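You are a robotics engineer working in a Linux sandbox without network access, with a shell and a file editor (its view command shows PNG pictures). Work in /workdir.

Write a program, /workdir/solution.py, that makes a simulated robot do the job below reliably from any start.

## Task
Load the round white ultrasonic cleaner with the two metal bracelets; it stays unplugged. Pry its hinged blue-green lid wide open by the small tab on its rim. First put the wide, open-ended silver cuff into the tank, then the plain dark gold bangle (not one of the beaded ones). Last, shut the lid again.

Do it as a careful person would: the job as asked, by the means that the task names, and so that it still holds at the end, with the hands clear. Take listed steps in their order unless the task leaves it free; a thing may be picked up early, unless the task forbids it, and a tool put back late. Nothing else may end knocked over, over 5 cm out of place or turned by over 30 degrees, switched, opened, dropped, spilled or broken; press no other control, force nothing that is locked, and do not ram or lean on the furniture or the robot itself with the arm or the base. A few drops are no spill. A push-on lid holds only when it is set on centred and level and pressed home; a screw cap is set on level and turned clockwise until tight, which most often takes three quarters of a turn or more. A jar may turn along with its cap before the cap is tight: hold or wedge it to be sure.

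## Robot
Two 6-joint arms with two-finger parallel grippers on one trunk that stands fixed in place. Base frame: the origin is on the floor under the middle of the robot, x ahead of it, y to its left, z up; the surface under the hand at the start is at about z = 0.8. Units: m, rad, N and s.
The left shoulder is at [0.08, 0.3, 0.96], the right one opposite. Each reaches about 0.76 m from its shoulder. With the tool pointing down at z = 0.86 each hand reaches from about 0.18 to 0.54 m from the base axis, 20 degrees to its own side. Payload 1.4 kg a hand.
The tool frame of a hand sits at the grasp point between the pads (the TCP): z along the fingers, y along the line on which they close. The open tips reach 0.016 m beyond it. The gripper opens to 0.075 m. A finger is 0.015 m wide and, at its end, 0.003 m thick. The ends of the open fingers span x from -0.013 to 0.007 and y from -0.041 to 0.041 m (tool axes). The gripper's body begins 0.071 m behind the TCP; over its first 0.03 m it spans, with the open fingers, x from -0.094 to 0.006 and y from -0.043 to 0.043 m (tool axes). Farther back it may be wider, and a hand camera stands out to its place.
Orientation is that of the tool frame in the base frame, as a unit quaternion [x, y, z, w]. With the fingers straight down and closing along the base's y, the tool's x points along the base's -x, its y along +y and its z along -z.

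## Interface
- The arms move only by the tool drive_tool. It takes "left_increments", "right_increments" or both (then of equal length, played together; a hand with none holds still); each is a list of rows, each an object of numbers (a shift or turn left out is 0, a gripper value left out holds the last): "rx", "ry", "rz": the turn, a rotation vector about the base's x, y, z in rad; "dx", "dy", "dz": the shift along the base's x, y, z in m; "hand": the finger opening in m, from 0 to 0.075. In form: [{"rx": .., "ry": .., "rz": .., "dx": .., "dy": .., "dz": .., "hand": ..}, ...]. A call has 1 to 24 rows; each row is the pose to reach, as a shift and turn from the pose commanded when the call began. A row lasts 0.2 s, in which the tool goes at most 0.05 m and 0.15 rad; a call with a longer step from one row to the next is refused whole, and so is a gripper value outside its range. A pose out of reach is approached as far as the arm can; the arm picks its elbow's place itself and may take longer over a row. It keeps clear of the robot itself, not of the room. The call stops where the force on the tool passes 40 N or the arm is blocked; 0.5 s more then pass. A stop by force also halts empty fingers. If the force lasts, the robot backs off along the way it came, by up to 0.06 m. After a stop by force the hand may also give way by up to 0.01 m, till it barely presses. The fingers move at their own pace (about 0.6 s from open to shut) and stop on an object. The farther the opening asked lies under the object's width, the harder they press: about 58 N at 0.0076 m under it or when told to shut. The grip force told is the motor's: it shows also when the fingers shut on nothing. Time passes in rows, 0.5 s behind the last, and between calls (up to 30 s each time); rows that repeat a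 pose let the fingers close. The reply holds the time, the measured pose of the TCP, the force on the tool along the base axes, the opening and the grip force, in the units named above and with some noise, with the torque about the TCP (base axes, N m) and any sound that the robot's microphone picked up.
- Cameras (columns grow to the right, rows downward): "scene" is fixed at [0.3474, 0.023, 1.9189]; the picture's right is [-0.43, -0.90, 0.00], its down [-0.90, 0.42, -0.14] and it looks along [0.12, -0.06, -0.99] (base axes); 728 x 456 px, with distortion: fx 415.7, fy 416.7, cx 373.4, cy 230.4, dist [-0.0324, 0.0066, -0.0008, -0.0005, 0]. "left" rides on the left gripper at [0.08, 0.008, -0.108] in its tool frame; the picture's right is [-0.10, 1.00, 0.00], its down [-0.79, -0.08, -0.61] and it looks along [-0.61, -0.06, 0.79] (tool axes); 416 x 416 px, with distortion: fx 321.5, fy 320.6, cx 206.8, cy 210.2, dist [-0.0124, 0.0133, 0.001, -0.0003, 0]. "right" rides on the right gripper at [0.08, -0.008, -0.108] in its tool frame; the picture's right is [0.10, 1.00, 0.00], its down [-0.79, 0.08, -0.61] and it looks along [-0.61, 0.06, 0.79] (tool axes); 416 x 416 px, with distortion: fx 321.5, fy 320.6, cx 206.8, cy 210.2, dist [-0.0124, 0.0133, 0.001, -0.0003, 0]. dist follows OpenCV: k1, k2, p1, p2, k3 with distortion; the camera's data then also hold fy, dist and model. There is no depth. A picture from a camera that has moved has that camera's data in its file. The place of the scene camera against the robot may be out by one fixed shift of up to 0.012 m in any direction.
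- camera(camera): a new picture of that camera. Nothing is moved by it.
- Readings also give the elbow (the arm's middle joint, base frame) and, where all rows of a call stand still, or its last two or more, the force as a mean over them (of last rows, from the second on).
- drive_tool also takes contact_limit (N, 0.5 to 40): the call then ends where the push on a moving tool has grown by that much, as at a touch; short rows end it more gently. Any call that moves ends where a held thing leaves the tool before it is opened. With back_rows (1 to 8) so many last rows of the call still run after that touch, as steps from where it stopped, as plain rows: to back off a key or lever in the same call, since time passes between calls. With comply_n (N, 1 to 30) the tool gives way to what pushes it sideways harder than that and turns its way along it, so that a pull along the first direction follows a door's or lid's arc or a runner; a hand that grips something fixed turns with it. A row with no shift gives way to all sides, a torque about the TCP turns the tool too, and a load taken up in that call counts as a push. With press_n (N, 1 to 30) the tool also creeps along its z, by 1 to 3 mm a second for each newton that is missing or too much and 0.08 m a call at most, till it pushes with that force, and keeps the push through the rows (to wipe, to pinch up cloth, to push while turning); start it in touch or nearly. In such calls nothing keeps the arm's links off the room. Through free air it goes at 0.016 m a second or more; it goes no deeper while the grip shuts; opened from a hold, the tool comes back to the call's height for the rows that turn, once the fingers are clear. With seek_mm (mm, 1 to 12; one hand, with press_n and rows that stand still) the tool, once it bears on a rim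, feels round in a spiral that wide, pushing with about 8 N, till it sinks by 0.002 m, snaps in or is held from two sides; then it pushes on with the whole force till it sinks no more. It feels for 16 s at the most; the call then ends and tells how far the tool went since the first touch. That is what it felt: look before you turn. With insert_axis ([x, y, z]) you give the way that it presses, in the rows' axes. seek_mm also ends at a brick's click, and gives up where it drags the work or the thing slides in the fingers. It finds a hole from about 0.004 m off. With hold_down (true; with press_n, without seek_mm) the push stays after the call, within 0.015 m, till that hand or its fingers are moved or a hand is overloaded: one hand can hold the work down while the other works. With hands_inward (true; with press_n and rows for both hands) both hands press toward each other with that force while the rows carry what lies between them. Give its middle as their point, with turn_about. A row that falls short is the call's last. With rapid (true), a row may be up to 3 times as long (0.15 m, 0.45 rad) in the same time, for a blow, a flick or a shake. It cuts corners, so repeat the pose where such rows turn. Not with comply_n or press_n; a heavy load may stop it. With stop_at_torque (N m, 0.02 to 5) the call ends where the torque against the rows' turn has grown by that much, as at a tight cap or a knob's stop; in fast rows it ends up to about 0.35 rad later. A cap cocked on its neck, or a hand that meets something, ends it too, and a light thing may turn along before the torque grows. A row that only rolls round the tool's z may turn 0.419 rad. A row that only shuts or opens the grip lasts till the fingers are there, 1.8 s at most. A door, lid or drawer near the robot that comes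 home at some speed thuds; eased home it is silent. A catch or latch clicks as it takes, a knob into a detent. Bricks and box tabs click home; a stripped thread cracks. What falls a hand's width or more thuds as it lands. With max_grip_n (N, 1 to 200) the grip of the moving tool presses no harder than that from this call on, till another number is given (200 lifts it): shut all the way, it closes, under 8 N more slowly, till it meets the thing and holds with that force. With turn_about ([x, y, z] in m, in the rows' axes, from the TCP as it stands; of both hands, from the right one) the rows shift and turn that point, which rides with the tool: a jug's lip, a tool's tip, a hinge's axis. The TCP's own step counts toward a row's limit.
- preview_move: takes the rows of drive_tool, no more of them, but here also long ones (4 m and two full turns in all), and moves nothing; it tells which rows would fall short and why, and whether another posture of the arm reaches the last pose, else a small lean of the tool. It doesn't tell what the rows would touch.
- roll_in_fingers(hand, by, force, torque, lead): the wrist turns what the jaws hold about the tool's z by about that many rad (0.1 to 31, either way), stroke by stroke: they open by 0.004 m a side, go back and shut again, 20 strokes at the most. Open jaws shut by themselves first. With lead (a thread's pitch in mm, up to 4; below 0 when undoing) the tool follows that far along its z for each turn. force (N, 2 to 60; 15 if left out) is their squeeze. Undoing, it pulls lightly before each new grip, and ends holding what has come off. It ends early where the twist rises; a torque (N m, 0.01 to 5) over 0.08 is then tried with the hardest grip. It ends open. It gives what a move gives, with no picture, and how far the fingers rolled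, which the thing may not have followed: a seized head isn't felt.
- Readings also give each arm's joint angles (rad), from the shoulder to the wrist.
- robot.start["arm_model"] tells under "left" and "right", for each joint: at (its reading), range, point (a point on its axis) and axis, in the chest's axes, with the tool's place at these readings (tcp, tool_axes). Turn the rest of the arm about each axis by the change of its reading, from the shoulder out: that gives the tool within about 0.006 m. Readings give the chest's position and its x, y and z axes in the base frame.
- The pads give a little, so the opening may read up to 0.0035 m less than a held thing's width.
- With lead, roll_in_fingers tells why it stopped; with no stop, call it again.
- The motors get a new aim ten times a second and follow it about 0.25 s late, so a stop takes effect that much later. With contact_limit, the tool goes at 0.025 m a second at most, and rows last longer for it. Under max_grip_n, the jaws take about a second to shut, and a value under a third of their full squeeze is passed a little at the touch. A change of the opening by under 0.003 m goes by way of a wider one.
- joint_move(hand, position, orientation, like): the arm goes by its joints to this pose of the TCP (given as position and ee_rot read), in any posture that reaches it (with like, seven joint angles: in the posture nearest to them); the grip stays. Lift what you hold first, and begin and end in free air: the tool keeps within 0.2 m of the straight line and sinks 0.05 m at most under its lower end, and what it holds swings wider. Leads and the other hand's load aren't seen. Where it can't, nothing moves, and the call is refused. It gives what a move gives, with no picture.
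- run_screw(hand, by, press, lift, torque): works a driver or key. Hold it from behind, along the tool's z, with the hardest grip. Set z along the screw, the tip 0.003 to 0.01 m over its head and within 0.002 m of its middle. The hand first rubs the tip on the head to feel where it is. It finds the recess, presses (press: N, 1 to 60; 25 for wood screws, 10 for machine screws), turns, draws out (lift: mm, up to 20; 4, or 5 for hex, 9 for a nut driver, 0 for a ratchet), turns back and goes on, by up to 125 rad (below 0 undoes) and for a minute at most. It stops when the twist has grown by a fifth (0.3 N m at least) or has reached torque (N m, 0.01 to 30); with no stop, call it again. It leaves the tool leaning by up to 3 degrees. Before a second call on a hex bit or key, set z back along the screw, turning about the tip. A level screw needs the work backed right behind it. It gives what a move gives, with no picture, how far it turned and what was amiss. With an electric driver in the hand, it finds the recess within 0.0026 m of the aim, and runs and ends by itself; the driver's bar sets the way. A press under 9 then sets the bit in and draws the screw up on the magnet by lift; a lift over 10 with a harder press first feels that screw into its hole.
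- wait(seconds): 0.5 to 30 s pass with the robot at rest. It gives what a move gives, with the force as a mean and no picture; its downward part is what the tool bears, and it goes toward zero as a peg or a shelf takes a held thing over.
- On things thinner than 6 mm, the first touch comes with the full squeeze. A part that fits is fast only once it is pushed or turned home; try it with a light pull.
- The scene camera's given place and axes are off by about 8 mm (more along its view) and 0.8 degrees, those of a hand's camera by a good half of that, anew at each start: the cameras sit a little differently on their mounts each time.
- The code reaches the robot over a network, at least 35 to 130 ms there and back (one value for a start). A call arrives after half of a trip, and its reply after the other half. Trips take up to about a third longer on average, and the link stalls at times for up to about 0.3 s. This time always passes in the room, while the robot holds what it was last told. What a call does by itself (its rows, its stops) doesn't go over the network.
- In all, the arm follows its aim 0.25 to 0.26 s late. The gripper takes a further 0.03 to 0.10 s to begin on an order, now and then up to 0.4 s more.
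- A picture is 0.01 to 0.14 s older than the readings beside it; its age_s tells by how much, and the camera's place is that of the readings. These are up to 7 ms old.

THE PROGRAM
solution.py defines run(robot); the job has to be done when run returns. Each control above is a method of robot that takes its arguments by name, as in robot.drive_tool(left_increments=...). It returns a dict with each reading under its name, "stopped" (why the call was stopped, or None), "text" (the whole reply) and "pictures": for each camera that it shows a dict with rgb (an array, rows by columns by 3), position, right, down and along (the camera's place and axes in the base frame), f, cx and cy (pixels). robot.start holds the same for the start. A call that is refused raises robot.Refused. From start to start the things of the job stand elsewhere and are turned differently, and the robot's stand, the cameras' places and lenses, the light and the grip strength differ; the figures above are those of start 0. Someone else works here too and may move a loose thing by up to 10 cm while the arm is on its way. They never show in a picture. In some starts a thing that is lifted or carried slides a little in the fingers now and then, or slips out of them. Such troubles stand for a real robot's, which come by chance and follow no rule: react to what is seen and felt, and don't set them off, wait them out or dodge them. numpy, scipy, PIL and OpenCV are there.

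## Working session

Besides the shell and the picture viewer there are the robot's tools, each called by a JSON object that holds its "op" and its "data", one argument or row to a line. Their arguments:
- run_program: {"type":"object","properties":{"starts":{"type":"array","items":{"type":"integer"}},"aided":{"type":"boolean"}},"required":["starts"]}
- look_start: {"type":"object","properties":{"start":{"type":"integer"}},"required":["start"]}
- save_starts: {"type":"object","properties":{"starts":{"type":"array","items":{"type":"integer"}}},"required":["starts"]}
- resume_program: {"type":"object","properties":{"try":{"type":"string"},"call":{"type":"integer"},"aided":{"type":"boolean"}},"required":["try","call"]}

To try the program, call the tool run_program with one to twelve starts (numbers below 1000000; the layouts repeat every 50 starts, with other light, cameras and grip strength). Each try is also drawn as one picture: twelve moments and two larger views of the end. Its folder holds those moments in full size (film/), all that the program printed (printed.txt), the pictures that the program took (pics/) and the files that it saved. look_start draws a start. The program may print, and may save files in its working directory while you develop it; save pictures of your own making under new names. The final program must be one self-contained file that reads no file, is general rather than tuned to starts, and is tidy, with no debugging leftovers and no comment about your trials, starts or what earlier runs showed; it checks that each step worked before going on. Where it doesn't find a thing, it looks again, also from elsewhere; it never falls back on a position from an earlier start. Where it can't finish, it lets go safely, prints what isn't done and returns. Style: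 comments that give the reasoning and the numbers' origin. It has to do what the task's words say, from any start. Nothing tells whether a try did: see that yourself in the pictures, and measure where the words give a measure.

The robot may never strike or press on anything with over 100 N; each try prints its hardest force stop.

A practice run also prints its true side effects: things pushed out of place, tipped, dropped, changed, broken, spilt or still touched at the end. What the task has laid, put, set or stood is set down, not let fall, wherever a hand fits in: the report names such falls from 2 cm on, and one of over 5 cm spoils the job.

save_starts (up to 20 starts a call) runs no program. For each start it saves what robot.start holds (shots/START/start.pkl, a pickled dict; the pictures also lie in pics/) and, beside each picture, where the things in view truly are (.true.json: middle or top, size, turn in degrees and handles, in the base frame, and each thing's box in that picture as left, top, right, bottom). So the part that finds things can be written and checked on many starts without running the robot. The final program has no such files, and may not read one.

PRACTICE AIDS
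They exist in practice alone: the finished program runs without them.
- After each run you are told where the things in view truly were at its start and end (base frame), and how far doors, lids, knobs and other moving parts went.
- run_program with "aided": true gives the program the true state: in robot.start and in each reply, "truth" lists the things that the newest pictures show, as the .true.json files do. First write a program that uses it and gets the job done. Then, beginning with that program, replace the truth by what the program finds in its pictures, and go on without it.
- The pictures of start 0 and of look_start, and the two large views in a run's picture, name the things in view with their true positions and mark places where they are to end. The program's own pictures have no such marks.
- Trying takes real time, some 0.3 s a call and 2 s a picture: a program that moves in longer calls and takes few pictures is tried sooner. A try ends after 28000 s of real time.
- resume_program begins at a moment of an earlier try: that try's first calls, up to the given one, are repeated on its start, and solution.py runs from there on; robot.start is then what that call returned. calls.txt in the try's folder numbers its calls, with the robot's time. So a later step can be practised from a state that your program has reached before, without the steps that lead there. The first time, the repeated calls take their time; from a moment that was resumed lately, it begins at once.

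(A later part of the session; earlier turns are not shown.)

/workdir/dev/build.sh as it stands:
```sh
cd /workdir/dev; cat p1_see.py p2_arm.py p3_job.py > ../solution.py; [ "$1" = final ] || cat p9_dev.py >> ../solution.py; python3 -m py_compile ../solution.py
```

{"op": "run_program", "data": {
  "starts": [649,682,499,95,93,85],
  "aided": true
}}

```text
start 649: the program ran to its end; ended at 173 s after 87 calls; force stops 0; side effects: none; picture: runs/045_start649/film.png
truly, at the start (base frame, m): cleaner lid middle [0.509, -0.05, 0.916], turned to -0.0 degrees (shut 0.0, open 100.0); silver cuff middle [0.441, -0.354, 0.812], turned -168.0 degrees; gold bangle middle [0.417, 0.23, 0.806], turned -179.0 degrees; plain brass bar middle [0.595, 0.33, 0.803], turned -90.0 degrees; cleaner start key middle [0.409, -0.05, 0.854], slid to -0.0 (shut 0.0, open 0.002); ultrasonic cleaner middle [0.493, -0.05, 0.855], turned -90.0 degrees; flower brooch middle [0.622, 0.145, 0.81], turned -90.0 degrees; head pin middle [0.689, -0.35, 0.814], turned 100.0 degrees; flower glass bead middle [0.694, -0.346, 0.808], turned 18.0 degrees; sponge middle [0.64, 0.47, 0.816]; repair tray middle [0.65, 0.15, 0.807], turned -90.0 degrees; foil glass bead middle [0.697, -0.332, 0.809], turned -98.0 degrees; heart bead middle [0.706, -0.319, 0.806], turned -82.0 degrees; flat oval glass bead middle [0.705, -0.375, 0.807], turned -38.0 degrees; bronze coin bead middle [0.714, -0.335, 0.806], turned -115.0 degrees; small heart bead middle [0.717, -0.349, 0.809], turned -20.0 degrees
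truly, at the end (base frame, m): cleaner lid middle [0.509, -0.05, 0.916], turned to -0.0 degrees (shut 0.0, open 100.0); silver cuff middle [0.528, -0.052, 0.867], turned -134.0 degrees; cleaner tank top [0.51, -0.05, 0.855], turned -90.0 degrees; gold bangle middle [0.515, -0.059, 0.88], turned 147.0 degrees
truly, parts that move: cleaner lid turns from 0 (shut) to 100 (open) degrees: -0 at the start, -0 to 94.7 on the way, -0 at the end; cleaner start key slides from 0 (shut) to 2 (open) mm: -0 at the start, -0 to -0 on the way, -0 at the end
L0 L95 L95 t0.104 L95 t0.382 !! 80 ['heard: thud']
L0 Both bracelets are in the tank and the lid is shut.

start 682: the program ran to its end; ended at 169 s after 87 calls; force stops 0; side effects: none; picture: runs/045_start682/film.png
truly, at the start (base frame, m): cleaner lid middle [0.559, -0.05, 0.916], turned to -0.0 degrees (shut 0.0, open 100.0); silver cuff middle [0.439, -0.316, 0.812], turned -85.0 degrees; gold bangle middle [0.488, 0.091, 0.806], turned 153.0 degrees; cleaner start key middle [0.459, -0.05, 0.854], slid to -0.0 (shut 0.0, open 0.002); plain brass bar middle [0.645, 0.33, 0.803], turned -90.0 degrees; ultrasonic cleaner middle [0.543, -0.05, 0.855], turned -90.0 degrees; flower brooch middle [0.672, 0.145, 0.81], turned -90.0 degrees; sponge middle [0.69, 0.47, 0.816]; repair tray middle [0.7, 0.15, 0.807], turned -90.0 degrees; flower glass bead middle [0.744, -0.346, 0.808], turned 18.0 degrees; foil glass bead middle [0.747, -0.332, 0.809], turned -98.0 degrees; heart bead middle [0.756, -0.319, 0.806], turned -82.0 degrees; flat oval glass bead middle [0.755, -0.375, 0.807], turned -38.0 degrees; bronze coin bead middle [0.764, -0.335, 0.806], turned -115.0 degrees; small heart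 bead middle [0.767, -0.349, 0.809], turned -20.0 degrees; faceted crystal bead middle [0.771, -0.379, 0.809], turned -100.0 degrees
truly, at the end (base frame, m): cleaner lid middle [0.559, -0.05, 0.916], turned to -0.0 degrees (shut 0.0, open 100.0); silver cuff middle [0.574, -0.053, 0.867], turned -62.0 degrees; gold bangle middle [0.565, -0.061, 0.873], turned 157.0 degrees
truly, parts that move: cleaner lid turns from 0 (shut) to 100 (open) degrees: -0 at the start, -0 to 96.4 on the way, -0 at the end; cleaner start key slides from 0 (shut) to 2 (open) mm: -0 at the start, -0 to -0 on the way, -0 at the end
L0 L96 L96 t0.133 L96 t0.265 L0 Both bracelets are in the tank and the lid is shut.

start 499: the program ran to its end; ended at 197 s after 110 calls; force stops 0; side effects: none; picture: runs/045_start499/film.png
truly, at the start (base frame, m): cleaner lid middle [0.509, -0.05, 0.916], turned to -0.0 degrees (shut 0.0, open 100.0); silver cuff middle [0.441, -0.354, 0.812], turned -168.0 degrees; gold bangle middle [0.417, 0.23, 0.806], turned -179.0 degrees; plain brass bar middle [0.595, 0.33, 0.803], turned -90.0 degrees; ultrasonic cleaner middle [0.493, -0.05, 0.855], turned -90.0 degrees; flower brooch middle [0.622, 0.145, 0.81], turned -90.0 degrees; sponge middle [0.64, 0.47, 0.816]; repair tray middle [0.65, 0.15, 0.807], turned -90.0 degrees; water jug middle [0.77, 0.33, 0.872], turned 0.0 degrees; bead board middle [0.77, -0.35, 0.808], turned -90.0 degrees; long packet of beads middle [0.753, -0.189, 0.803], turned -87.0 degrees; ultrasonic cleaner cord middle [0.671, -0.033, 0.818]
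truly, at the end (base frame, m): cleaner lid middle [0.509, -0.05, 0.916], turned to -0.0 degrees (shut 0.0, open 100.0); silver cuff middle [0.527, -0.049, 0.867], turned -137.0 degrees; cleaner tank top [0.51, -0.05, 0.855], turned -90.0 degrees; gold bangle middle [0.515, -0.059, 0.878], turned 152.0 degrees
truly, parts that move: cleaner lid turns from 0 (shut) to 100 (open) degrees: -0 at the start, -0 to 95 on the way, -0 at the end; cleaner start key slides from 0 (shut) to 2 (open) mm: -0 at the start, -0 to -0 on the way, -0 at the end; bead box lid turns from 0 (shut) to 180 (open) degrees: 180 at the start, 180 to 180 on the way, 180 at the end
L0 L95 L95 t0.018 Looking again: the gold bangle is not in the hand.
!! 57 ['stopped in row 1 (left hand): the held thing left the tool; the commanded pose is now the measured one']
The left hand was held up: stopped in row 1 (left hand): the held thing left the tool; the commanded pose is now the measured one.
L95 t0.014 L95 t0.021 L0 Both bracelets are in the tank and the lid is shut.

start 95: the program ran to its end; ended at 168 s after 85 calls; force stops 0; side effects: none; picture: runs/045_start95/film.png
truly, at the start (base frame, m): cleaner lid middle [0.559, -0.05, 0.916], turned to -0.0 degrees (shut 0.0, open 100.0); silver cuff middle [0.576, -0.293, 0.812], turned 53.0 degrees; gold bangle middle [0.394, 0.177, 0.806], turned 145.0 degrees; cleaner start key middle [0.459, -0.05, 0.854], slid to -0.0 (shut 0.0, open 0.002); plain brass bar middle [0.645, 0.33, 0.803], turned -90.0 degrees; ultrasonic cleaner middle [0.543, -0.05, 0.855], turned -90.0 degrees; flower brooch middle [0.672, 0.145, 0.81], turned -90.0 degrees; sponge middle [0.69, 0.47, 0.816]; repair tray middle [0.7, 0.15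, 0.807], turned -90.0 degrees; flower glass bead middle [0.744, -0.346, 0.808], turned 18.0 degrees; foil glass bead middle [0.747, -0.332, 0.809], turned -98.0 degrees; heart bead middle [0.756, -0.319, 0.806], turned -82.0 degrees; flat oval glass bead middle [0.755, -0.375, 0.807], turned -38.0 degrees; bronze coin bead middle [0.764, -0.335, 0.806], turned -115.0 degrees; small heart bead middle [0.767, -0.349, 0.809], turned -20.0 degrees; faceted crystal bead middle [0.771, -0.379, 0.809], turned -100.0 degrees
truly, at the end (base frame, m): cleaner lid middle [0.559, -0.05, 0.916], turned to -0.0 degrees (shut 0.0, open 100.0); silver cuff middle [0.566, -0.036, 0.867], turned 88.0 degrees; gold bangle middle [0.563, -0.054, 0.878], turned 133.0 degrees
truly, parts that move: cleaner lid turns from 0 (shut) to 100 (open) degrees: -0 at the start, -0 to 95.2 on the way, -0 at the end; cleaner start key slides from 0 (shut) to 2 (open) mm: -0 at the start, -0 to -0 on the way, -0 at the end
L0 L96 L96 t0.107 L96 t0.283 L0 Both bracelets are in the tank and the lid is shut.

start 93: the program ran to its end; ended at 181 s after 89 calls; force stops 0; side effects: none; picture: runs/045_start93/film.png
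truly, at the start (base frame, m): cleaner lid middle [0.609, 0.0, 0.916], turned to -0.0 degrees (shut 0.0, open 100.0); silver cuff middle [0.485, -0.137, 0.812], turned 137.0 degrees; gold bangle middle [0.561, 0.198, 0.806], turned -109.0 degrees; cleaner start key middle [0.509, 0.0, 0.854], slid to -0.0 (shut 0.0, open 0.002); plain brass bar middle [0.695, 0.38, 0.803], turned -90.0 degrees; flower brooch middle [0.722, 0.195, 0.81], turned -90.0 degrees; ultrasonic cleaner middle [0.593, 0.0, 0.855], turned -90.0 degrees; repair tray middle [0.75, 0.2, 0.807], turned -90.0 degrees; flower glass bead middle [0.794, -0.296, 0.808], turned 18.0 degrees; flat oval glass bead middle [0.805, -0.325, 0.807], turned -38.0 degrees; sponge middle [0.74, 0.52, 0.816]; bronze coin bead middle [0.814, -0.285, 0.806], turned -115.0 degrees; faceted crystal bead middle [0.821, -0.329, 0.809], turned -100.0 degrees
truly, at the end (base frame, m): cleaner lid middle [0.609, 0.0, 0.916], turned to -0.0 degrees (shut 0.0, open 100.0)
truly, parts that move: cleaner lid turns from 0 (shut) to 100 (open) degrees: -0 at the start, -0 to 92.5 on the way, -0 at the end; cleaner start key slides from 0 (shut) to 2 (open) mm: -0 at the start, -0 to -0 on the way, -0 at the end
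L0 L90 L90 t0.121 L90 t0.294 L0 Both bracelets are in the tank and the lid is shut.

start 85: the program ran to its end; ended at 186 s after 90 calls; force stops 0; side effects: none; picture: runs/045_start85/film.png
truly, at the start (base frame, m): cleaner lid middle [0.609, 0.0, 0.916], turned to -0.0 degrees (shut 0.0, open 100.0); silver cuff middle [0.642, -0.218, 0.812], turned -74.0 degrees; gold bangle middle [0.573, 0.211, 0.806], turned 105.0 degrees; plain brass bar middle [0.695, 0.38, 0.803], turned -90.0 degrees; cleaner start key middle [0.509, 0.0, 0.854], slid to -0.0 (shut 0.0, open 0.002); flower brooch middle [0.722, 0.195, 0.81], turned -90.0 degrees; ultrasonic cleaner middle [0.593, 0.0, 0.855], turned -90.0 degrees; repair tray middle [0.75, 0.2, 0.807], turned -90.0 degrees; flower glass bead middle [0.794, -0.296, 0.808], turned 18.0 degrees; foil glass bead middle [0.797, -0.282, 0.809], turned -98.0 degrees; sponge middle [0.74, 0.52, 0.816]; flat oval glass bead middle [0.805, -0.325, 0.807], turned -38.0 degrees; heart bead middle [0.806, -0.269, 0.806], turned -82.0 degrees; bronze coin bead middle [0.814, -0.285, 0.806], turned -115.0 degrees; small heart bead middle [0.817, -0.299, 0.809], turned -20.0 degrees; faceted crystal bead middle [0.821, -0.329, 0.809], turned -100.0 degrees
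truly, at the end (base frame, m): cleaner lid middle [0.609, 0.0, 0.916], turned to -0.0 degrees (shut 0.0, open 100.0)
truly, parts that move: cleaner lid turns from 0 (shut) to 100 (open) degrees: -0 at the start, -0 to 96.1 on the way, -0 at the end; cleaner start key slides from 0 (shut) to 2 (open) mm: -0 at the start, -0 to -0 on the way, -0 at the end
L0 L95 L95 t0.109 L95 t0.228 L0 Both bracelets are in the tank and the lid is shut.
```

```bash
cd /workdir/dev; sh build.sh final; python3 audit.py '043_*' '044_*' | cut -c1-150; for d in ../runs/04[34]_*; do echo -n "${d##*start}:$(grep survey $d/trace.txt | awk '{print substr($3,1,4)}' | sort | head -1) "; done
```

```text
132 [17 -7 67] [  3 -10  76] mv0 sG4/1/t3 sR0/-2/t4 gG3/1/t1 sR1/0/t0 dz -7.0 c0.92 b0.9 m1.12 l1.2 r1.4,-0.7 l-2.3,1.
149 [18 -4 67] [ 4 -8 78] mv0 sG2/1/t2 sR1/-2/t4 gG4/2/t3 sR1/0/t0 dz -5.0 c0.87 b0.9 m1.06 l1.18 r2.5,3.6 l-3.4,-3.5
199 [18 -5 67] [ 7 -7 78] mv0 sG3/1/t2 sR0/-1/t3 gG1/2/t2 sR1/0/t0 dz -4.0 c0.9 b0.96 m1.21 l1.21 r2.3,2.6 l-3.1,-3.2
249 [19 -2 67] [  3 -11  79] mv0 sG3/1/t2 sR0/-1/t3 gG0/2/t2 sR0/0/t0 dz -5.0 c0.76 b0.9 m1.0 l1.11 r2.3,3.4 l-3.8,-3.6
49 [19 -5 67] [ 6 -8 78] mv0 sG2/1/t3 sR0/-1/t3 gG1/2/t3 sR1/0/t0 dz -5.0 c0.73 b0.9 m1.12 l1.2 r2.,2.6 l-3.3,-3.9
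84 [15 -1 67] [  9 -10  73] mv0 sG4/2/t4 sR0/-2/t5 gG4/3/t4 gR6/-15/t5 dz -4.0 c0.9 b0.93 m1.08 l1.24 r1.,-0.3 l-0.3,-2.
132:0.67 149:0.66 199:0.91 249:0.81 49:0.62 84:0.95 
```

```bash
cd /workdir/dev && cp ../solution.py /tmp/sol_before.py && sh build.sh final && cmp ../solution.py /tmp/sol_before.py && echo same; wc ../solution.py; python3 /tmp/unused.py; cat tanks.py; ls /workdir
```

```text
same
 1147  7256 56401 ../solution.py
unused ['run', '__init__', '_']
undefined []
attr unused []
"""Per run: tank crop of every scene picture (centre given by the program's own finder on the first one) + the bench at the start and end."""
import sys, glob, json, numpy as np, cv2
sys.path.insert(0, '/workdir')
import solution as S
from PIL import Image
rows = []
for d in sorted(sum((glob.glob(f'/workdir/runs/{a}') for a in sys.argv[1:]), [])):
    fs = sorted(glob.glob(d + '/pics/*_scene.png'))[1:]
    vs = []
    for f in fs:
        p = json.load(open(f[:-3] + 'json')); p['rgb'] = np.array(Image.open(f).convert('RGB')); p.setdefault('f', p.get('fx'))
        vs.append(S.View(p, zoom=2))
    fit, _ = S.find_cleaner(vs[0], None, False)
    def crop(v, c, r, w, h):
        u = v.project(c); k = v.lens[0, 0] / ((c - v.eye) @ v.axes[2]) * r / (h / 2)
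        return cv2.warpAffine(v.rgb, np.array([[k, 0, u[0] - k * w / 2], [0, k, u[1] - k * h / 2]]), (w, h), flags=cv2.INTER_CUBIC | cv2.WARP_INVERSE_MAP)
    t = [crop(v, fit.pos * [1, 0, 1] - [.03, 0, 0], .26, 320, 200) for v in (vs[0], vs[-1])]
    t += [(255 * (crop(v, fit.pos + [0, 0, .1], .085, 200, 200) / 255) ** .7).astype('u1') for v in vs[-4:]]
    r = np.hstack(t); cv2.putText(r, d.split('start')[1] + f' n{len(vs)}', (3, 22), 0, .7, (255, 0, 0), 2); rows.append(r)
Image.fromarray(np.vstack(rows)).save('/tmp/m.png')
__pycache__
dev
pics
runs
shots
solution.py
start0
```

```bash
sed -n 1,520p /workdir/solution.py
```

```text
"""Load the ultrasonic cleaner: pry the lid open, put in cuff and bangle, shut the lid.

The fixed camera tells where things are to about 2 cm, and the arms' readings are off by up
to 1.5 cm, while the lid's tab stands out by only 2 cm. So each contact is aimed with the
hand's own camera, from close by and in the posture of the contact: the known outline of the
thing is fitted to the picture's edges, which gives its place against the fingertips. As all
things stand level on the bench, each such fit also tells how far the arm's joints are off.
After each step the hands withdraw, a look from above checks it, and if need be it is repeated.

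Lengths are in m and angles in degrees, unless said otherwise.
"""
from collections import namedtuple
from copy import copy
from itertools import combinations, product

import cv2
import numpy as np
from scipy.ndimage import maximum_filter
from scipy.spatial.transform import Rotation

# ------------------------------------------------------------------------------ the things
# Sizes were measured by fitting the outlines below to pictures taken from many sides.
BENCH = 0.80

# The cleaner's frame: origin on the bench under the tank's middle, x toward the hinge.
BODY_R, TANK_R = 0.0765, 0.064
FLOOR_Z, BAND_Z, RIM_Z, LID_Z = 0.055, 0.0985, 0.110, 0.1115
HINGE = np.array([0.085, 0, 0.115])
TAB = ([-0.097, -0.020, 0.1115], [-0.0725, 0.020, 0.1185])      # boxes: low and high corner
KNUCKLE = ([0.075, -0.019, 0.1115], [0.090, 0.019, 0.119])
CONSOLE = ([-0.1215, -0.053, 0.0005], [-0.0735, 0.053, 0.052])  # carries the start key
KEY, KEY_R = np.array([-0.100, 0, 0.0555]), 0.0085
DISPLAY = [(-0.1215, y, z) for y, z in
           ((-0.025, 0.0235), (0.025, 0.0235), (0.025, 0.041), (-0.025, 0.041))]
TAB_END = HINGE[0] - TAB[0][0]                                  # from the hinge

# A bracelet lying flat: radius in the middle of its wall, height, half the angle of its gap
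# (rad), and generous bounds for its colour's warmth from close by (silver 0.35, gold 0.75).
# Its frame has the origin under its middle and x through the gap.
Bracelet = namedtuple("Bracelet", "name radius height gap coolest warmest")
CUFF = Bracelet("silver cuff", 0.0267, 0.024, 0.53, 0.1, 0.65)
BANGLE = Bracelet("gold bangle", 0.0307, 0.0135, 0.0, 0.42, 1.5)

TIP = np.array([0, 0, 0.016])  # the fingertips in the tool frame
UP = np.array([0.0, 0, 1])

Fit = namedtuple("Fit", "score rot pos")


class Trouble(Exception):
    """A step cannot be finished."""


# -------------------------------------------------------------------------------- geometry
def unit(v):
    return np.asarray(v, float) / np.linalg.norm(v)


def turn(vector):
    """Rotation matrix of a rotation vector (rad)."""
    return cv2.Rodrigues(np.asarray(vector, float))[0]


def turn_vector(rot):
    return Rotation.from_matrix(rot).as_rotvec()


def yawed(angle):
    return turn(UP * np.radians(angle))


def bearing(v):
    return np.degrees(np.arctan2(v[1], v[0]))


def level(angle):
    """The level unit vector of that bearing."""
    return yawed(angle)[:, 0]


def wrapped(angle):
    return (angle + 180) % 360 - 180


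def lid_frame(angle):
    """Turn and shift that take the shut lid to this opening, in the cleaner's frame."""
    rot = turn([0, np.radians(angle), 0])
    return rot, HINGE - rot @ HINGE


# -------------------------------------------------------------------------------- outlines
# An outline is a function of the eye's place in the thing's frame. It gives the edges seen
# from there as rows of a point and the edge's direction at that point.
NO_EDGES = np.zeros((0, 6))


def line(a, b, step):
    a, b = np.asarray(a, float), np.asarray(b, float)
    n = max(1, round(np.linalg.norm(b - a) / step))
    return np.c_[a + np.outer((np.arange(n) + 0.5) / n, b - a), np.tile(unit(b - a), (n, 1))]


def circle(radius, z, n, gap=0.0):
    a = gap + (np.arange(n) + 0.5) / n * 2 * (np.pi - gap)
    c, s = np.cos(a), np.sin(a)
    return np.c_[radius * c, radius * s, np.full(n, z), -s, c, np.zeros(n)]


def moved(edges, rot, pos):
    return np.c_[edges[:, :3] @ rot.T + pos, edges[:, 3:] @ rot.T]


def box_contour(box, eye, step, rounding=0.002):
    """The contour of a rounded box: the edges between a seen and an unseen face."""
    core = np.array(box) + [[rounding], [-rounding]]
    seen = np.array([eye < core[0], eye > core[1]])
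    edges = [NO_EDGES]
    for i, j in ((0, 1), (1, 2), (2, 0)):
        for u, v in ((0, 0), (0, 1), (1, 0), (1, 1)):
            if seen[u, i] != seen[v, j]:
                ends = core.copy()
                ends[:, i], ends[:, j] = core[u, i], core[v, j]
                out = unit(np.cross(ends[1] - ends[0], eye - ends[0]))
                out *= np.sign(out @ (ends[0] - core.mean(0)))
                edges.append(line(*(ends + rounding * out), step))
    return np.vstack(edges)


def flanks(radius, low, high, eye, step, gap=0.0):
    """The two upright contour lines of a cylinder."""
    edges, distance = [NO_EDGES], np.hypot(*eye[:2])
    for side in (-1, 1) if distance > radius else ():
        a = np.arctan2(eye[1], eye[0]) + side * np.arccos(radius / distance)
        if np.cos(a) <= np.cos(gap):
            foot = radius * level(np.degrees(a))
            edges.append(line(foot + low * UP, foot + high * UP, step))
    return np.vstack(edges)


def behind_box(edges, box, eye):
    core = np.array(box) + [[0.002], [-0.002]]  # shrunk, or it would hide its own contour
    cuts = (core[:, None] - edges[:, :3]) / (eye - edges[:, :3] + 1e-12)
    return np.maximum(cuts.min(0).max(1), 0) < cuts.max(0).min(1)


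def behind_wall(edges, radius, height, eye, gap=0.0):
    """Which edges an upright round wall hides."""
    points = edges[:, :3]
    ray = eye - points
    a = (ray[:, :2] ** 2).sum(1) + 1e-12
    b = (points[:, :2] * ray[:, :2]).sum(1)
    root = b * b - a * ((points[:, :2] ** 2).sum(1) - radius ** 2)
    hidden = np.zeros(len(edges), bool)
    for side in (-1, 1):
        along = (side * np.sqrt(np.abs(root)) - b) / a
        x, y, z = (points + along[:, None] * ray).T
        hidden |= (root > 0) & (along > 0) & (z > 0) & (z < height) & (abs(np.arctan2(y, x)) >= gap)
    return hidden


def bracelet_outline(kind):
    radius, height, gap = kind.radius, kind.height, kind.gap

    def outline(eye):
        rims = np.vstack([circle(radius, z, 48, gap) for z in (0, height)])
        # The wall is 1.4 mm thick at its rims and bulges between them. The near half shows
        # its outer face, the far half its inner one.
        near = rims[:, :2] @ eye[:2] > radius ** 2
        rims[:, :2] *= 1 + np.where(near, 0.0007, -0.0007)[:, None] / radius
        edges = [rims, flanks(radius + 0.0018, 0.002, height - 0.002, eye, 0.003, gap)]
        for end in (-gap, gap) if gap else ():
            foot = radius * level(np.degrees(end))
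            edges.append(line(foot + 0.001 * UP, foot + (height - 0.001) * UP, 0.003))
        edges = np.vstack(edges)
        return edges[~behind_wall(edges, radius, height, eye, 1.04 * gap)]
    return outline


def lid_outline(angle):
    rot, pos = lid_frame(angle)
    disc = circle(BODY_R + 0.0005, LID_Z, 80)
    disc = disc[abs(disc[:, 1]) > 0.021]  # tab and knuckle cover the rest

    def outline(eye):
        eye = rot.T @ (eye - pos)
        edges = np.vstack([disc, box_contour(TAB, eye, 0.003), box_contour(KNUCKLE, eye, 0.01)])
        return moved(edges[~behind_box(edges, TAB, eye)], rot, pos)
    return outline


def cleaner_outline(angle):
    """The cleaner with its lid at that angle; with None, the lid is left out."""
    def outline(eye):
        edges = [box_contour(CONSOLE, eye, 0.005, 0.005), flanks(BODY_R, 0.02, BAND_Z, eye, 0.008),
                 moved(circle(KEY_R, 0, 10), np.eye(3), KEY), circle(BODY_R, BAND_Z, 32)]
        if eye[0] < -0.16 and eye[2] < 0.4:  # from in front, not from high above
            edges += [line(DISPLAY[i - 1], DISPLAY[i], 0.007) for i in range(4)]
        if eye[2] > 0.15:  # the tank's mouth also shows through the shut lid
            edges.append(circle(TANK_R, RIM_Z, 32 if angle == 0 else 72))
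        if angle != 0:
            edges.append(circle(BODY_R, RIM_Z, 40))
        if angle is not None:
            edges.append(lid_outline(angle)(eye))
        edges = np.vstack(edges)
        hidden = behind_wall(edges, BODY_R - 0.004, RIM_Z - 0.003, eye)
        return edges[~hidden & ~behind_box(edges, CONSOLE, eye)]
    return outline


def mouth_outline(angle):
    """What a hand over the tank sees of the cleaner: its rim and its lid."""
    def outline(eye):
        edges = cleaner_outline(angle)(eye)
        return edges[(edges[:, 2] > BAND_Z) & (edges[:, 2] < HINGE[2] + 0.11)]
    return outline


def fingers_outline(opening):
    """The ends of both fingers in the tool frame (mm; y counts from the pad's face)."""
    strokes = ([(5, 2.5, 14), (5, 3.6, 10), (5, 7.1, -10), (5, 15.1, -30)],
               [(4, 0.1, 15.7), (-2, 0, 15.5), (-5, -0.5, 14), (-13, -0.5, 1)],
               [(5, 0.4, 16), (5, 0.7, 16), (5, 1.0, 16), (5, 1.3, 16), (5, 1.6, 16)])
    edges = np.vstack([line(a, b, 2) for s in strokes for a, b in zip(s, s[1:])])
    edges[:, :3] = edges[:, :3] / 1000 + [0, opening / 2, 0]
    both = np.vstack([edges, edges * [1, -1, 1, 1, -1, 1]])
    return lambda eye: both


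# -------------------------------------------------------------------------------- pictures
def stated_axes(picture):
    return np.array([picture[k] for k in ("right", "down", "along")])


class View:
    """One picture, prepared for fitting outlines.

    A score is the mean agreement of an outline with the picture's edges: about 1 on sharp
    edges of the right direction, and about 0 on plain ground as well as in clutter.
    """

    def __init__(self, picture, eye=None, axes=None, zoom=1):
        self.eye = np.array(picture["position"], float) if eye is None else eye
        self.axes = stated_axes(picture) if axes is None else axes
        lens = np.array([[picture["f"], 0, picture["cx"]],
                         [0, picture.get("fy", picture["f"]), picture["cy"]], [0, 0, 1]])
        shift = (zoom - 1) / 2  # pixels count from their middles
        self.lens = np.array([[zoom, 0, shift], [0, zoom, shift], [0, 0, 1]]) @ lens
        raw, distortion = picture["rgb"], np.array(picture.get("dist", [0] * 5), float)
        size = raw.shape[1] * zoom, raw.shape[0] * zoom
        maps = cv2.initUndistortRectifyMap(lens, distortion, None, self.lens, size, cv2.CV_32FC1)
        self.rgb = cv2.remap(raw, *maps, cv2.INTER_CUBIC, borderMode=cv2.BORDER_REPLICATE)

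        # Logarithms make the edges independent of exposure and colour cast; the 30 keeps the
        # grain of dark parts small.
        log = cv2.GaussianBlur(np.log(self.rgb.astype("f4") + 30), (0, 0), 1.0)
        red, green, blue = cv2.split(log)
        self.tones = np.dstack([log.mean(2), 2 * (green - red), 1.5 * (green - blue)])
        gx, gy = cv2.Sobel(self.tones, -1, 1, 0) / 8, cv2.Sobel(self.tones, -1, 0, 1) / 8
        # An edge is kept as its doubled direction, so that it doesn't matter which side is the
        # brighter. Slopes under 2 % a pixel fade out as grain, strong ones all count alike.
        energy = cv2.GaussianBlur((gx * gx + gy * gy).sum(2), (0, 0), 2.0) + 0.02 ** 2
        edges = np.dstack([(gx * gx - gy * gy).sum(2), 2 * (gx * gy).sum(2)]) / energy[..., None]
        self.edges = edges / np.sqrt(np.maximum(np.linalg.norm(edges, axis=2, keepdims=True), 1))
        self.free = np.ones(self.rgb.shape[:2], np.uint8)
        self.blurred = {}

    def hide(self, points):
        """Leave out the part of the picture that the hull of these points covers."""
        hull = cv2.convexHull(self.project(points).astype(np.int32))
        cv2.fillConvexPoly(self.free, hull, 0)
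        cv2.polylines(self.free, [hull], True, 0, 8)
        self.edges *= self.free[..., None]
        self.blurred = {}

    def against(self, backdrop):
        """This view with those edges faded to a third that the same camera has seen before."""
        view = copy(self)
        view.edges, view.blurred = self.edges - 0.7 * backdrop.edges, {}
        return view

    def project(self, points):
        q = (points - self.eye) @ (self.lens @ self.axes).T
        return q[..., :2] / np.maximum(q[..., 2:], 1e-3)

    @staticmethod
    def sample(image, pixels):
        flat = np.clip(pixels, -9, 9999).astype("f4").reshape(-1, pixels.shape[-2], 2)
        values = cv2.remap(image, flat, None, cv2.INTER_LINEAR)
        return values.reshape(pixels.shape[:-1] + image.shape[2:])

    def trace(self, points, directions):
        """Where edges lie in the picture, and their normals there."""
        pixels = self.project(points)
        d = self.project(points + 1e-4 * directions) - pixels
        return pixels, d[..., ::-1] * [1, -1] / (np.linalg.norm(d, axis=-1, keepdims=True) + 1e-12)

    def support(self, pixels, normals, blur=0):
        if blur not in self.blurred:
            self.blurred[blur] = cv2.GaussianBlur(self.edges, (0, 0), blur) if blur else self.edges
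        found = self.sample(self.blurred[blur], pixels)
        nx, ny = normals[..., 0], normals[..., 1]
        return found[..., 0] * (nx * nx - ny * ny) + found[..., 1] * 2 * nx * ny

    def placed(self, outline, rot, pos):
        edges = moved(outline(rot.T @ (self.eye - pos)), rot, pos)
        return edges[:, :3], edges[:, 3:]

    def score(self, outline, rot, pos, blur=0):
        pixels, normals = self.trace(*self.placed(outline, rot, pos))
        # A small visible part matches too easily, so it can't earn the full score.
        count = max(self.sample(self.free, pixels).sum(), 0.5 * len(pixels))
        return self.support(pixels, normals, blur).sum() / count

    def refine(self, outline, rot, pos, spread, sway, reaches=(8, 6, 5, 4, 3, 3, 2, 2, 2),
               about=None):
        """Draw the outline onto the nearest edges, which are sought within fewer and fewer pixels.

        Spread and sway tell how far it is likely to be shifted and turned from the pose `about`.
        """
        rot0, pos0 = about or (rot, pos)
        doubt = np.r_[spread * np.ones(3), np.radians(sway) * np.ones(3)]
        for reach in reaches:
            points, directions = self.placed(outline, rot, pos)
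            pixels, normals = self.trace(points, directions)
            steps = np.arange(-2 * reach, 2 * reach + 0.1, 0.5)
            probes = pixels[:, None] + steps[:, None] * normals[:, None]
            nearness = np.exp(-0.5 * (steps / (1.5 * reach)) ** 2)
            found = self.support(probes, normals[:, None]) * nearness
            miss = steps[found.argmax(1)]
            weight = np.clip(found.max(1), 0, 1) ** 2 / (1 + (miss / (0.6 * reach)) ** 2)
            slope = np.stack([((self.project(points + 1e-5 * a) - pixels) * normals).sum(1) / 1e-5
                              for a in np.eye(3)], 1)
            slope = np.c_[slope, np.cross(points - pos, slope)]
            hold = (1.5 * reach / doubt) ** 2
            strayed = np.r_[pos - pos0, turn_vector(rot @ rot0.T)]
            step = np.linalg.solve(slope.T @ (slope * weight[:, None]) + np.diag(hold),
                                   slope.T @ (weight * miss) - hold * strayed)
            rot, pos = turn(step[3:]) @ rot, pos + step[:3]
        return Fit(self.score(outline, rot, pos), rot, pos)

    def fit(self, outline, rot, pos, spread, sway):
        """The best pose near a guess: scatter poses over blurred edges, refine the best few."""
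        dice = np.random.default_rng(0)
        points, directions = self.placed(outline, rot, pos)
        thin = 1 + len(points) // 130
        middle = points.mean(0)
        points, directions = points[::thin] - middle, directions[::thin]
        turns, places = np.eye(3)[None], middle[None]
        rounds = (16000, 1.0, 1.0, 7), (20, 0.2, 0.4, 5), (15, 0.1, 0.3, 3)  # from coarse to fine
        for copies, shift, swing, blur in rounds:
            noise = dice.normal(size=(2, copies * len(places), 3))
            swings = Rotation.from_rotvec(noise[0] * np.radians(sway) * swing).as_matrix()
            turns = swings @ turns.repeat(copies, 0)
            places = places.repeat(copies, 0) + noise[1] * spread * shift
            across = turns.transpose(0, 2, 1)
            pixels, normals = self.trace(points @ across + places[:, None], directions @ across)
            best = np.argsort(-self.support(pixels, normals, blur).mean(1))[:300]
            turns, places, pixels = turns[best], places[best], pixels[best]
        picks = []
        for i in range(len(places)):
            gaps = (np.linalg.norm(pixels[i] - pixels[j], axis=1).mean() for j in picks)
            if len(picks) < 10 and all(gap > 5 for gap in gaps):
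                picks.append(i)
        return best_of(self.refine(outline, turns[i] @ rot, places[i] + turns[i] @ (pos - middle),
                                   spread, sway, about=(rot, pos)) for i in picks)

    def scan(self, edges, step, count):
        """The places on the bench, within the arms' reach, where these round edges match best."""
        x, y = np.meshgrid(np.arange(0.26, 0.78, step), np.arange(-0.55, 0.55, step), indexing="ij")
        grid = np.dstack([x, y, np.full_like(x, BENCH)])
        blur = 0.4 * step * self.lens[0, 0] / (self.eye[2] - BENCH)  # bridges the grid's gaps
        traces = (self.trace(row[:, None] + edges[:, :3], edges[:, 3:]) for row in grid)
        scores = np.array([self.support(*trace, blur).mean(1) for trace in traces])
        peaks = (scores == maximum_filter(scores, round(0.045 / step))) & (scores > 0.1)
        return grid[peaks][np.argsort(-scores[peaks])[:count]]

    def tone(self, points):
        """Brightness, green over red and green over blue at these points, as logarithms.

        They count from the white bench, which makes up the picture's brightest quarter.
        """
        tones = self.tones[::8, ::8].reshape(-1, 3)
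        bench = np.median(tones[tones[:, 0] >= np.percentile(tones[:, 0], 75)], axis=0)
        return self.sample(self.tones, self.project(points)) - bench


def best_of(fits):
    return max(fits, key=lambda fit: fit.score)


def best_yaw(view, outline, rot, pos, step, blur=0):
    """The turn of a thing about its own upright axis that suits the picture best."""
    return max((rot @ yawed(a) for a in np.arange(0, 360, step)),
               key=lambda r: view.score(outline, r, pos, blur))


# ------------------------------------------------------------------------------------ arms
# A hand's pose is six numbers: the place of its fingertips, the bearing toward which the
# fingers lean, their tilt (0 is straight down, 90 level) and their roll.
TILT, ROLL = 4, 5
# The way made in a row of 0.2 s: in free air, near things, and up to a touch.
BRISK, SLOW, GENTLE = 0.035, 0.012, 0.004


def hand_pose(tip, heading, tilt, roll=0.0):
    return np.r_[tip, heading, tilt, roll]


def attitude(pose):
    heading, tilt, roll = pose[3:]
    return yawed(heading) @ turn([0, np.pi - np.radians(tilt), 0]) @ yawed(roll)


def backed(pose, back=0.0, up=0.0):
    return pose + np.r_[up * UP - back * level(pose[3]), 0, 0, 0]


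def hand_hulls(opening):
    """Convex pieces of the fingers and their rail in the tool frame, as measured in side views."""
    end = [(5, 0, 16), (5, 2, 16), (-5, 0, 16), (-13, 0, 1), (5, 7, -10), (5, 0, -10)]
    root = [(-13, 0, 1), (5, 7, -10), (5, 30, -62), (5, 0, -62), (-70, 0, -40), (-90, 0, -62)]
    rail = [(6, y, z) for y in (-70, 70) for z in (-58, -90)]
    return [(np.array(piece) / 1000 + [0, opening / 2, 0]) * [1, side, 1]
            for piece in (end, root) for side in (-1, 1)] + [np.array(rail) / 1000]


def hand_points(pose, opening):
    """Points all over the hand in this pose, its camera and wrist included."""
    camera = np.array(list(product((0.006, 0.1), (-0.03, 0.03), (-0.1, -0.14))))
    wrist = np.array(list(product((-0.09, 0), (-0.04, 0.04), (-0.1, -0.22))))
    points = np.vstack([np.linspace(a, b, 9) for hull in hand_hulls(opening) + [camera, wrist]
                        for a, b in combinations(hull, 2)])
    return (points - TIP) @ attitude(pose).T + pose[:3]


class Arm:
    """One arm, moved by true poses: its joints' offsets are learnt from what its camera sees."""

    JOINTS = [0, 1, 3, 4, 5, 6]  # the third of the seven readings is a dummy
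    # By the readings, friction holds each joint back by this much (rad).
    LAG = np.array([0.002, 0.010, 0.008, 0.005, 0.003, 0.004])

    def __init__(self, robot, side):
        self.robot, self.side, self.sign = robot, side, 1 if side == "left" else -1
        model = robot.start["arm_model"][side]
        chest = np.array(robot.start["chest position"])
        self.home = np.array(model["at"])[self.JOINTS]
        self.limits = np.array(model["range"])[self.JOINTS] + [0.02, -0.02]
        self.points = np.array(model["point"])[self.JOINTS] + chest
        self.axes = np.array([unit(model["axis"][j]) for j in self.JOINTS])
        self.home_rot = Rotation.from_matrix(np.array(model["tool_axes"]).T).as_matrix()
        self.home_tip = np.array(model["tcp"]) + chest + self.home_rot @ TIP
        self.home_slope = np.cross(self.axes, self.home_tip - self.home_rot @ TIP - self.points)
        # Keep the elbow bent by 0.2 rad: a straight arm has no hold along its length.
        upper, fore = (unit(v) for v in np.diff(self.points[1:4], axis=0))
        self.limits[2, 0] = self.home[2] - np.arccos(upper @ fore) + 0.2
        # Beside the shoulder, where the arm hides nothing of the bench from the fixed camera.
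        self.parking = hand_pose([0.20, 0.50 * self.sign, 0.97], 55 * self.sign, 0)
        self.still = True
        self.forget_offsets()
        self.read(robot.start)
        self.adopt_reading()
        picture = robot.start["pictures"][side]
        self.camera_place = self.rot.T @ (picture["position"] - self.tcp)
        self.camera_axes = stated_axes(picture) @ self.rot
        self.calibrate_camera(picture)

    def read(self, reply):
        self.reading = np.array(reply[self.side + "_joint angles"])[self.JOINTS]
        self.opening = reply[self.side + "_grip_width"]
        self.locate_hand()
        if reply.get("stopped"):
            self.adopt_reading()
            raise Trouble(reply["stopped"])

    def locate_hand(self):
        self.tip, self.rot, _ = self.corrected(self.reading, self.offsets)
        self.tcp = self.tip - self.rot @ TIP

    def adopt_reading(self):
        """At the start and after a stop, the commanded pose is the measured one."""
        along = self.rot[:, 2]
        heading = bearing(along) if along[2] > -0.99 else wrapped(bearing(self.rot[:, 1]) - 90)
        tilt = bearing([-along[2], along @ level(heading)])
        rest = attitude(hand_pose(self.tip, heading, tilt)).T @ self.rot
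        self.aim = hand_pose(self.tip, heading, tilt, bearing(rest[:, 0]))
        self.angles, self.lead = self.reading, np.zeros(6)
        tip, rot, _ = self.forward(self.angles)
        self.command = rot, tip - rot @ TIP

    # ---- reach
    def outward(self, point):
        """The bearing of a point from the shoulder."""
        return bearing(point - self.points[0])

    def forward(self, angles):
        """Place and turn of the fingertips by the arm's model, and how each joint changes them."""
        rot, pos, points, axes = np.eye(3), np.zeros(3), [], []
        for point, axis, change in zip(self.points, self.axes, angles - self.home):
            points.append(rot @ point + pos)
            axes.append(rot @ axis)
            joint = turn(axis * change)
            rot, pos = rot @ joint, pos + rot @ (point - joint @ point)
        tip = rot @ self.home_tip + pos
        return tip, rot @ self.home_rot, np.c_[np.cross(axes, tip - points), axes]

    def corrected(self, angles, offsets):
        """The same with joints that are off; in the home posture that only turns the hand."""
        tip, rot, slope = self.forward(angles + offsets)
        return tip - offsets @ self.home_slope, rot, slope

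    def solve(self, pose):
        """Joint angles for a pose, and whether they reach it."""
        angles, goal = self.home, attitude(pose)
        weights = np.repeat([1, 0.2], 3)  # a turn counts by the hand's length
        for _ in range(25):
            tip, rot, slope = self.corrected(angles, self.offsets)
            miss = weights * np.r_[pose[:3] - tip, turn_vector(goal @ rot.T)]
            slope = weights * slope
            if np.linalg.norm(miss) < 1e-4:
```

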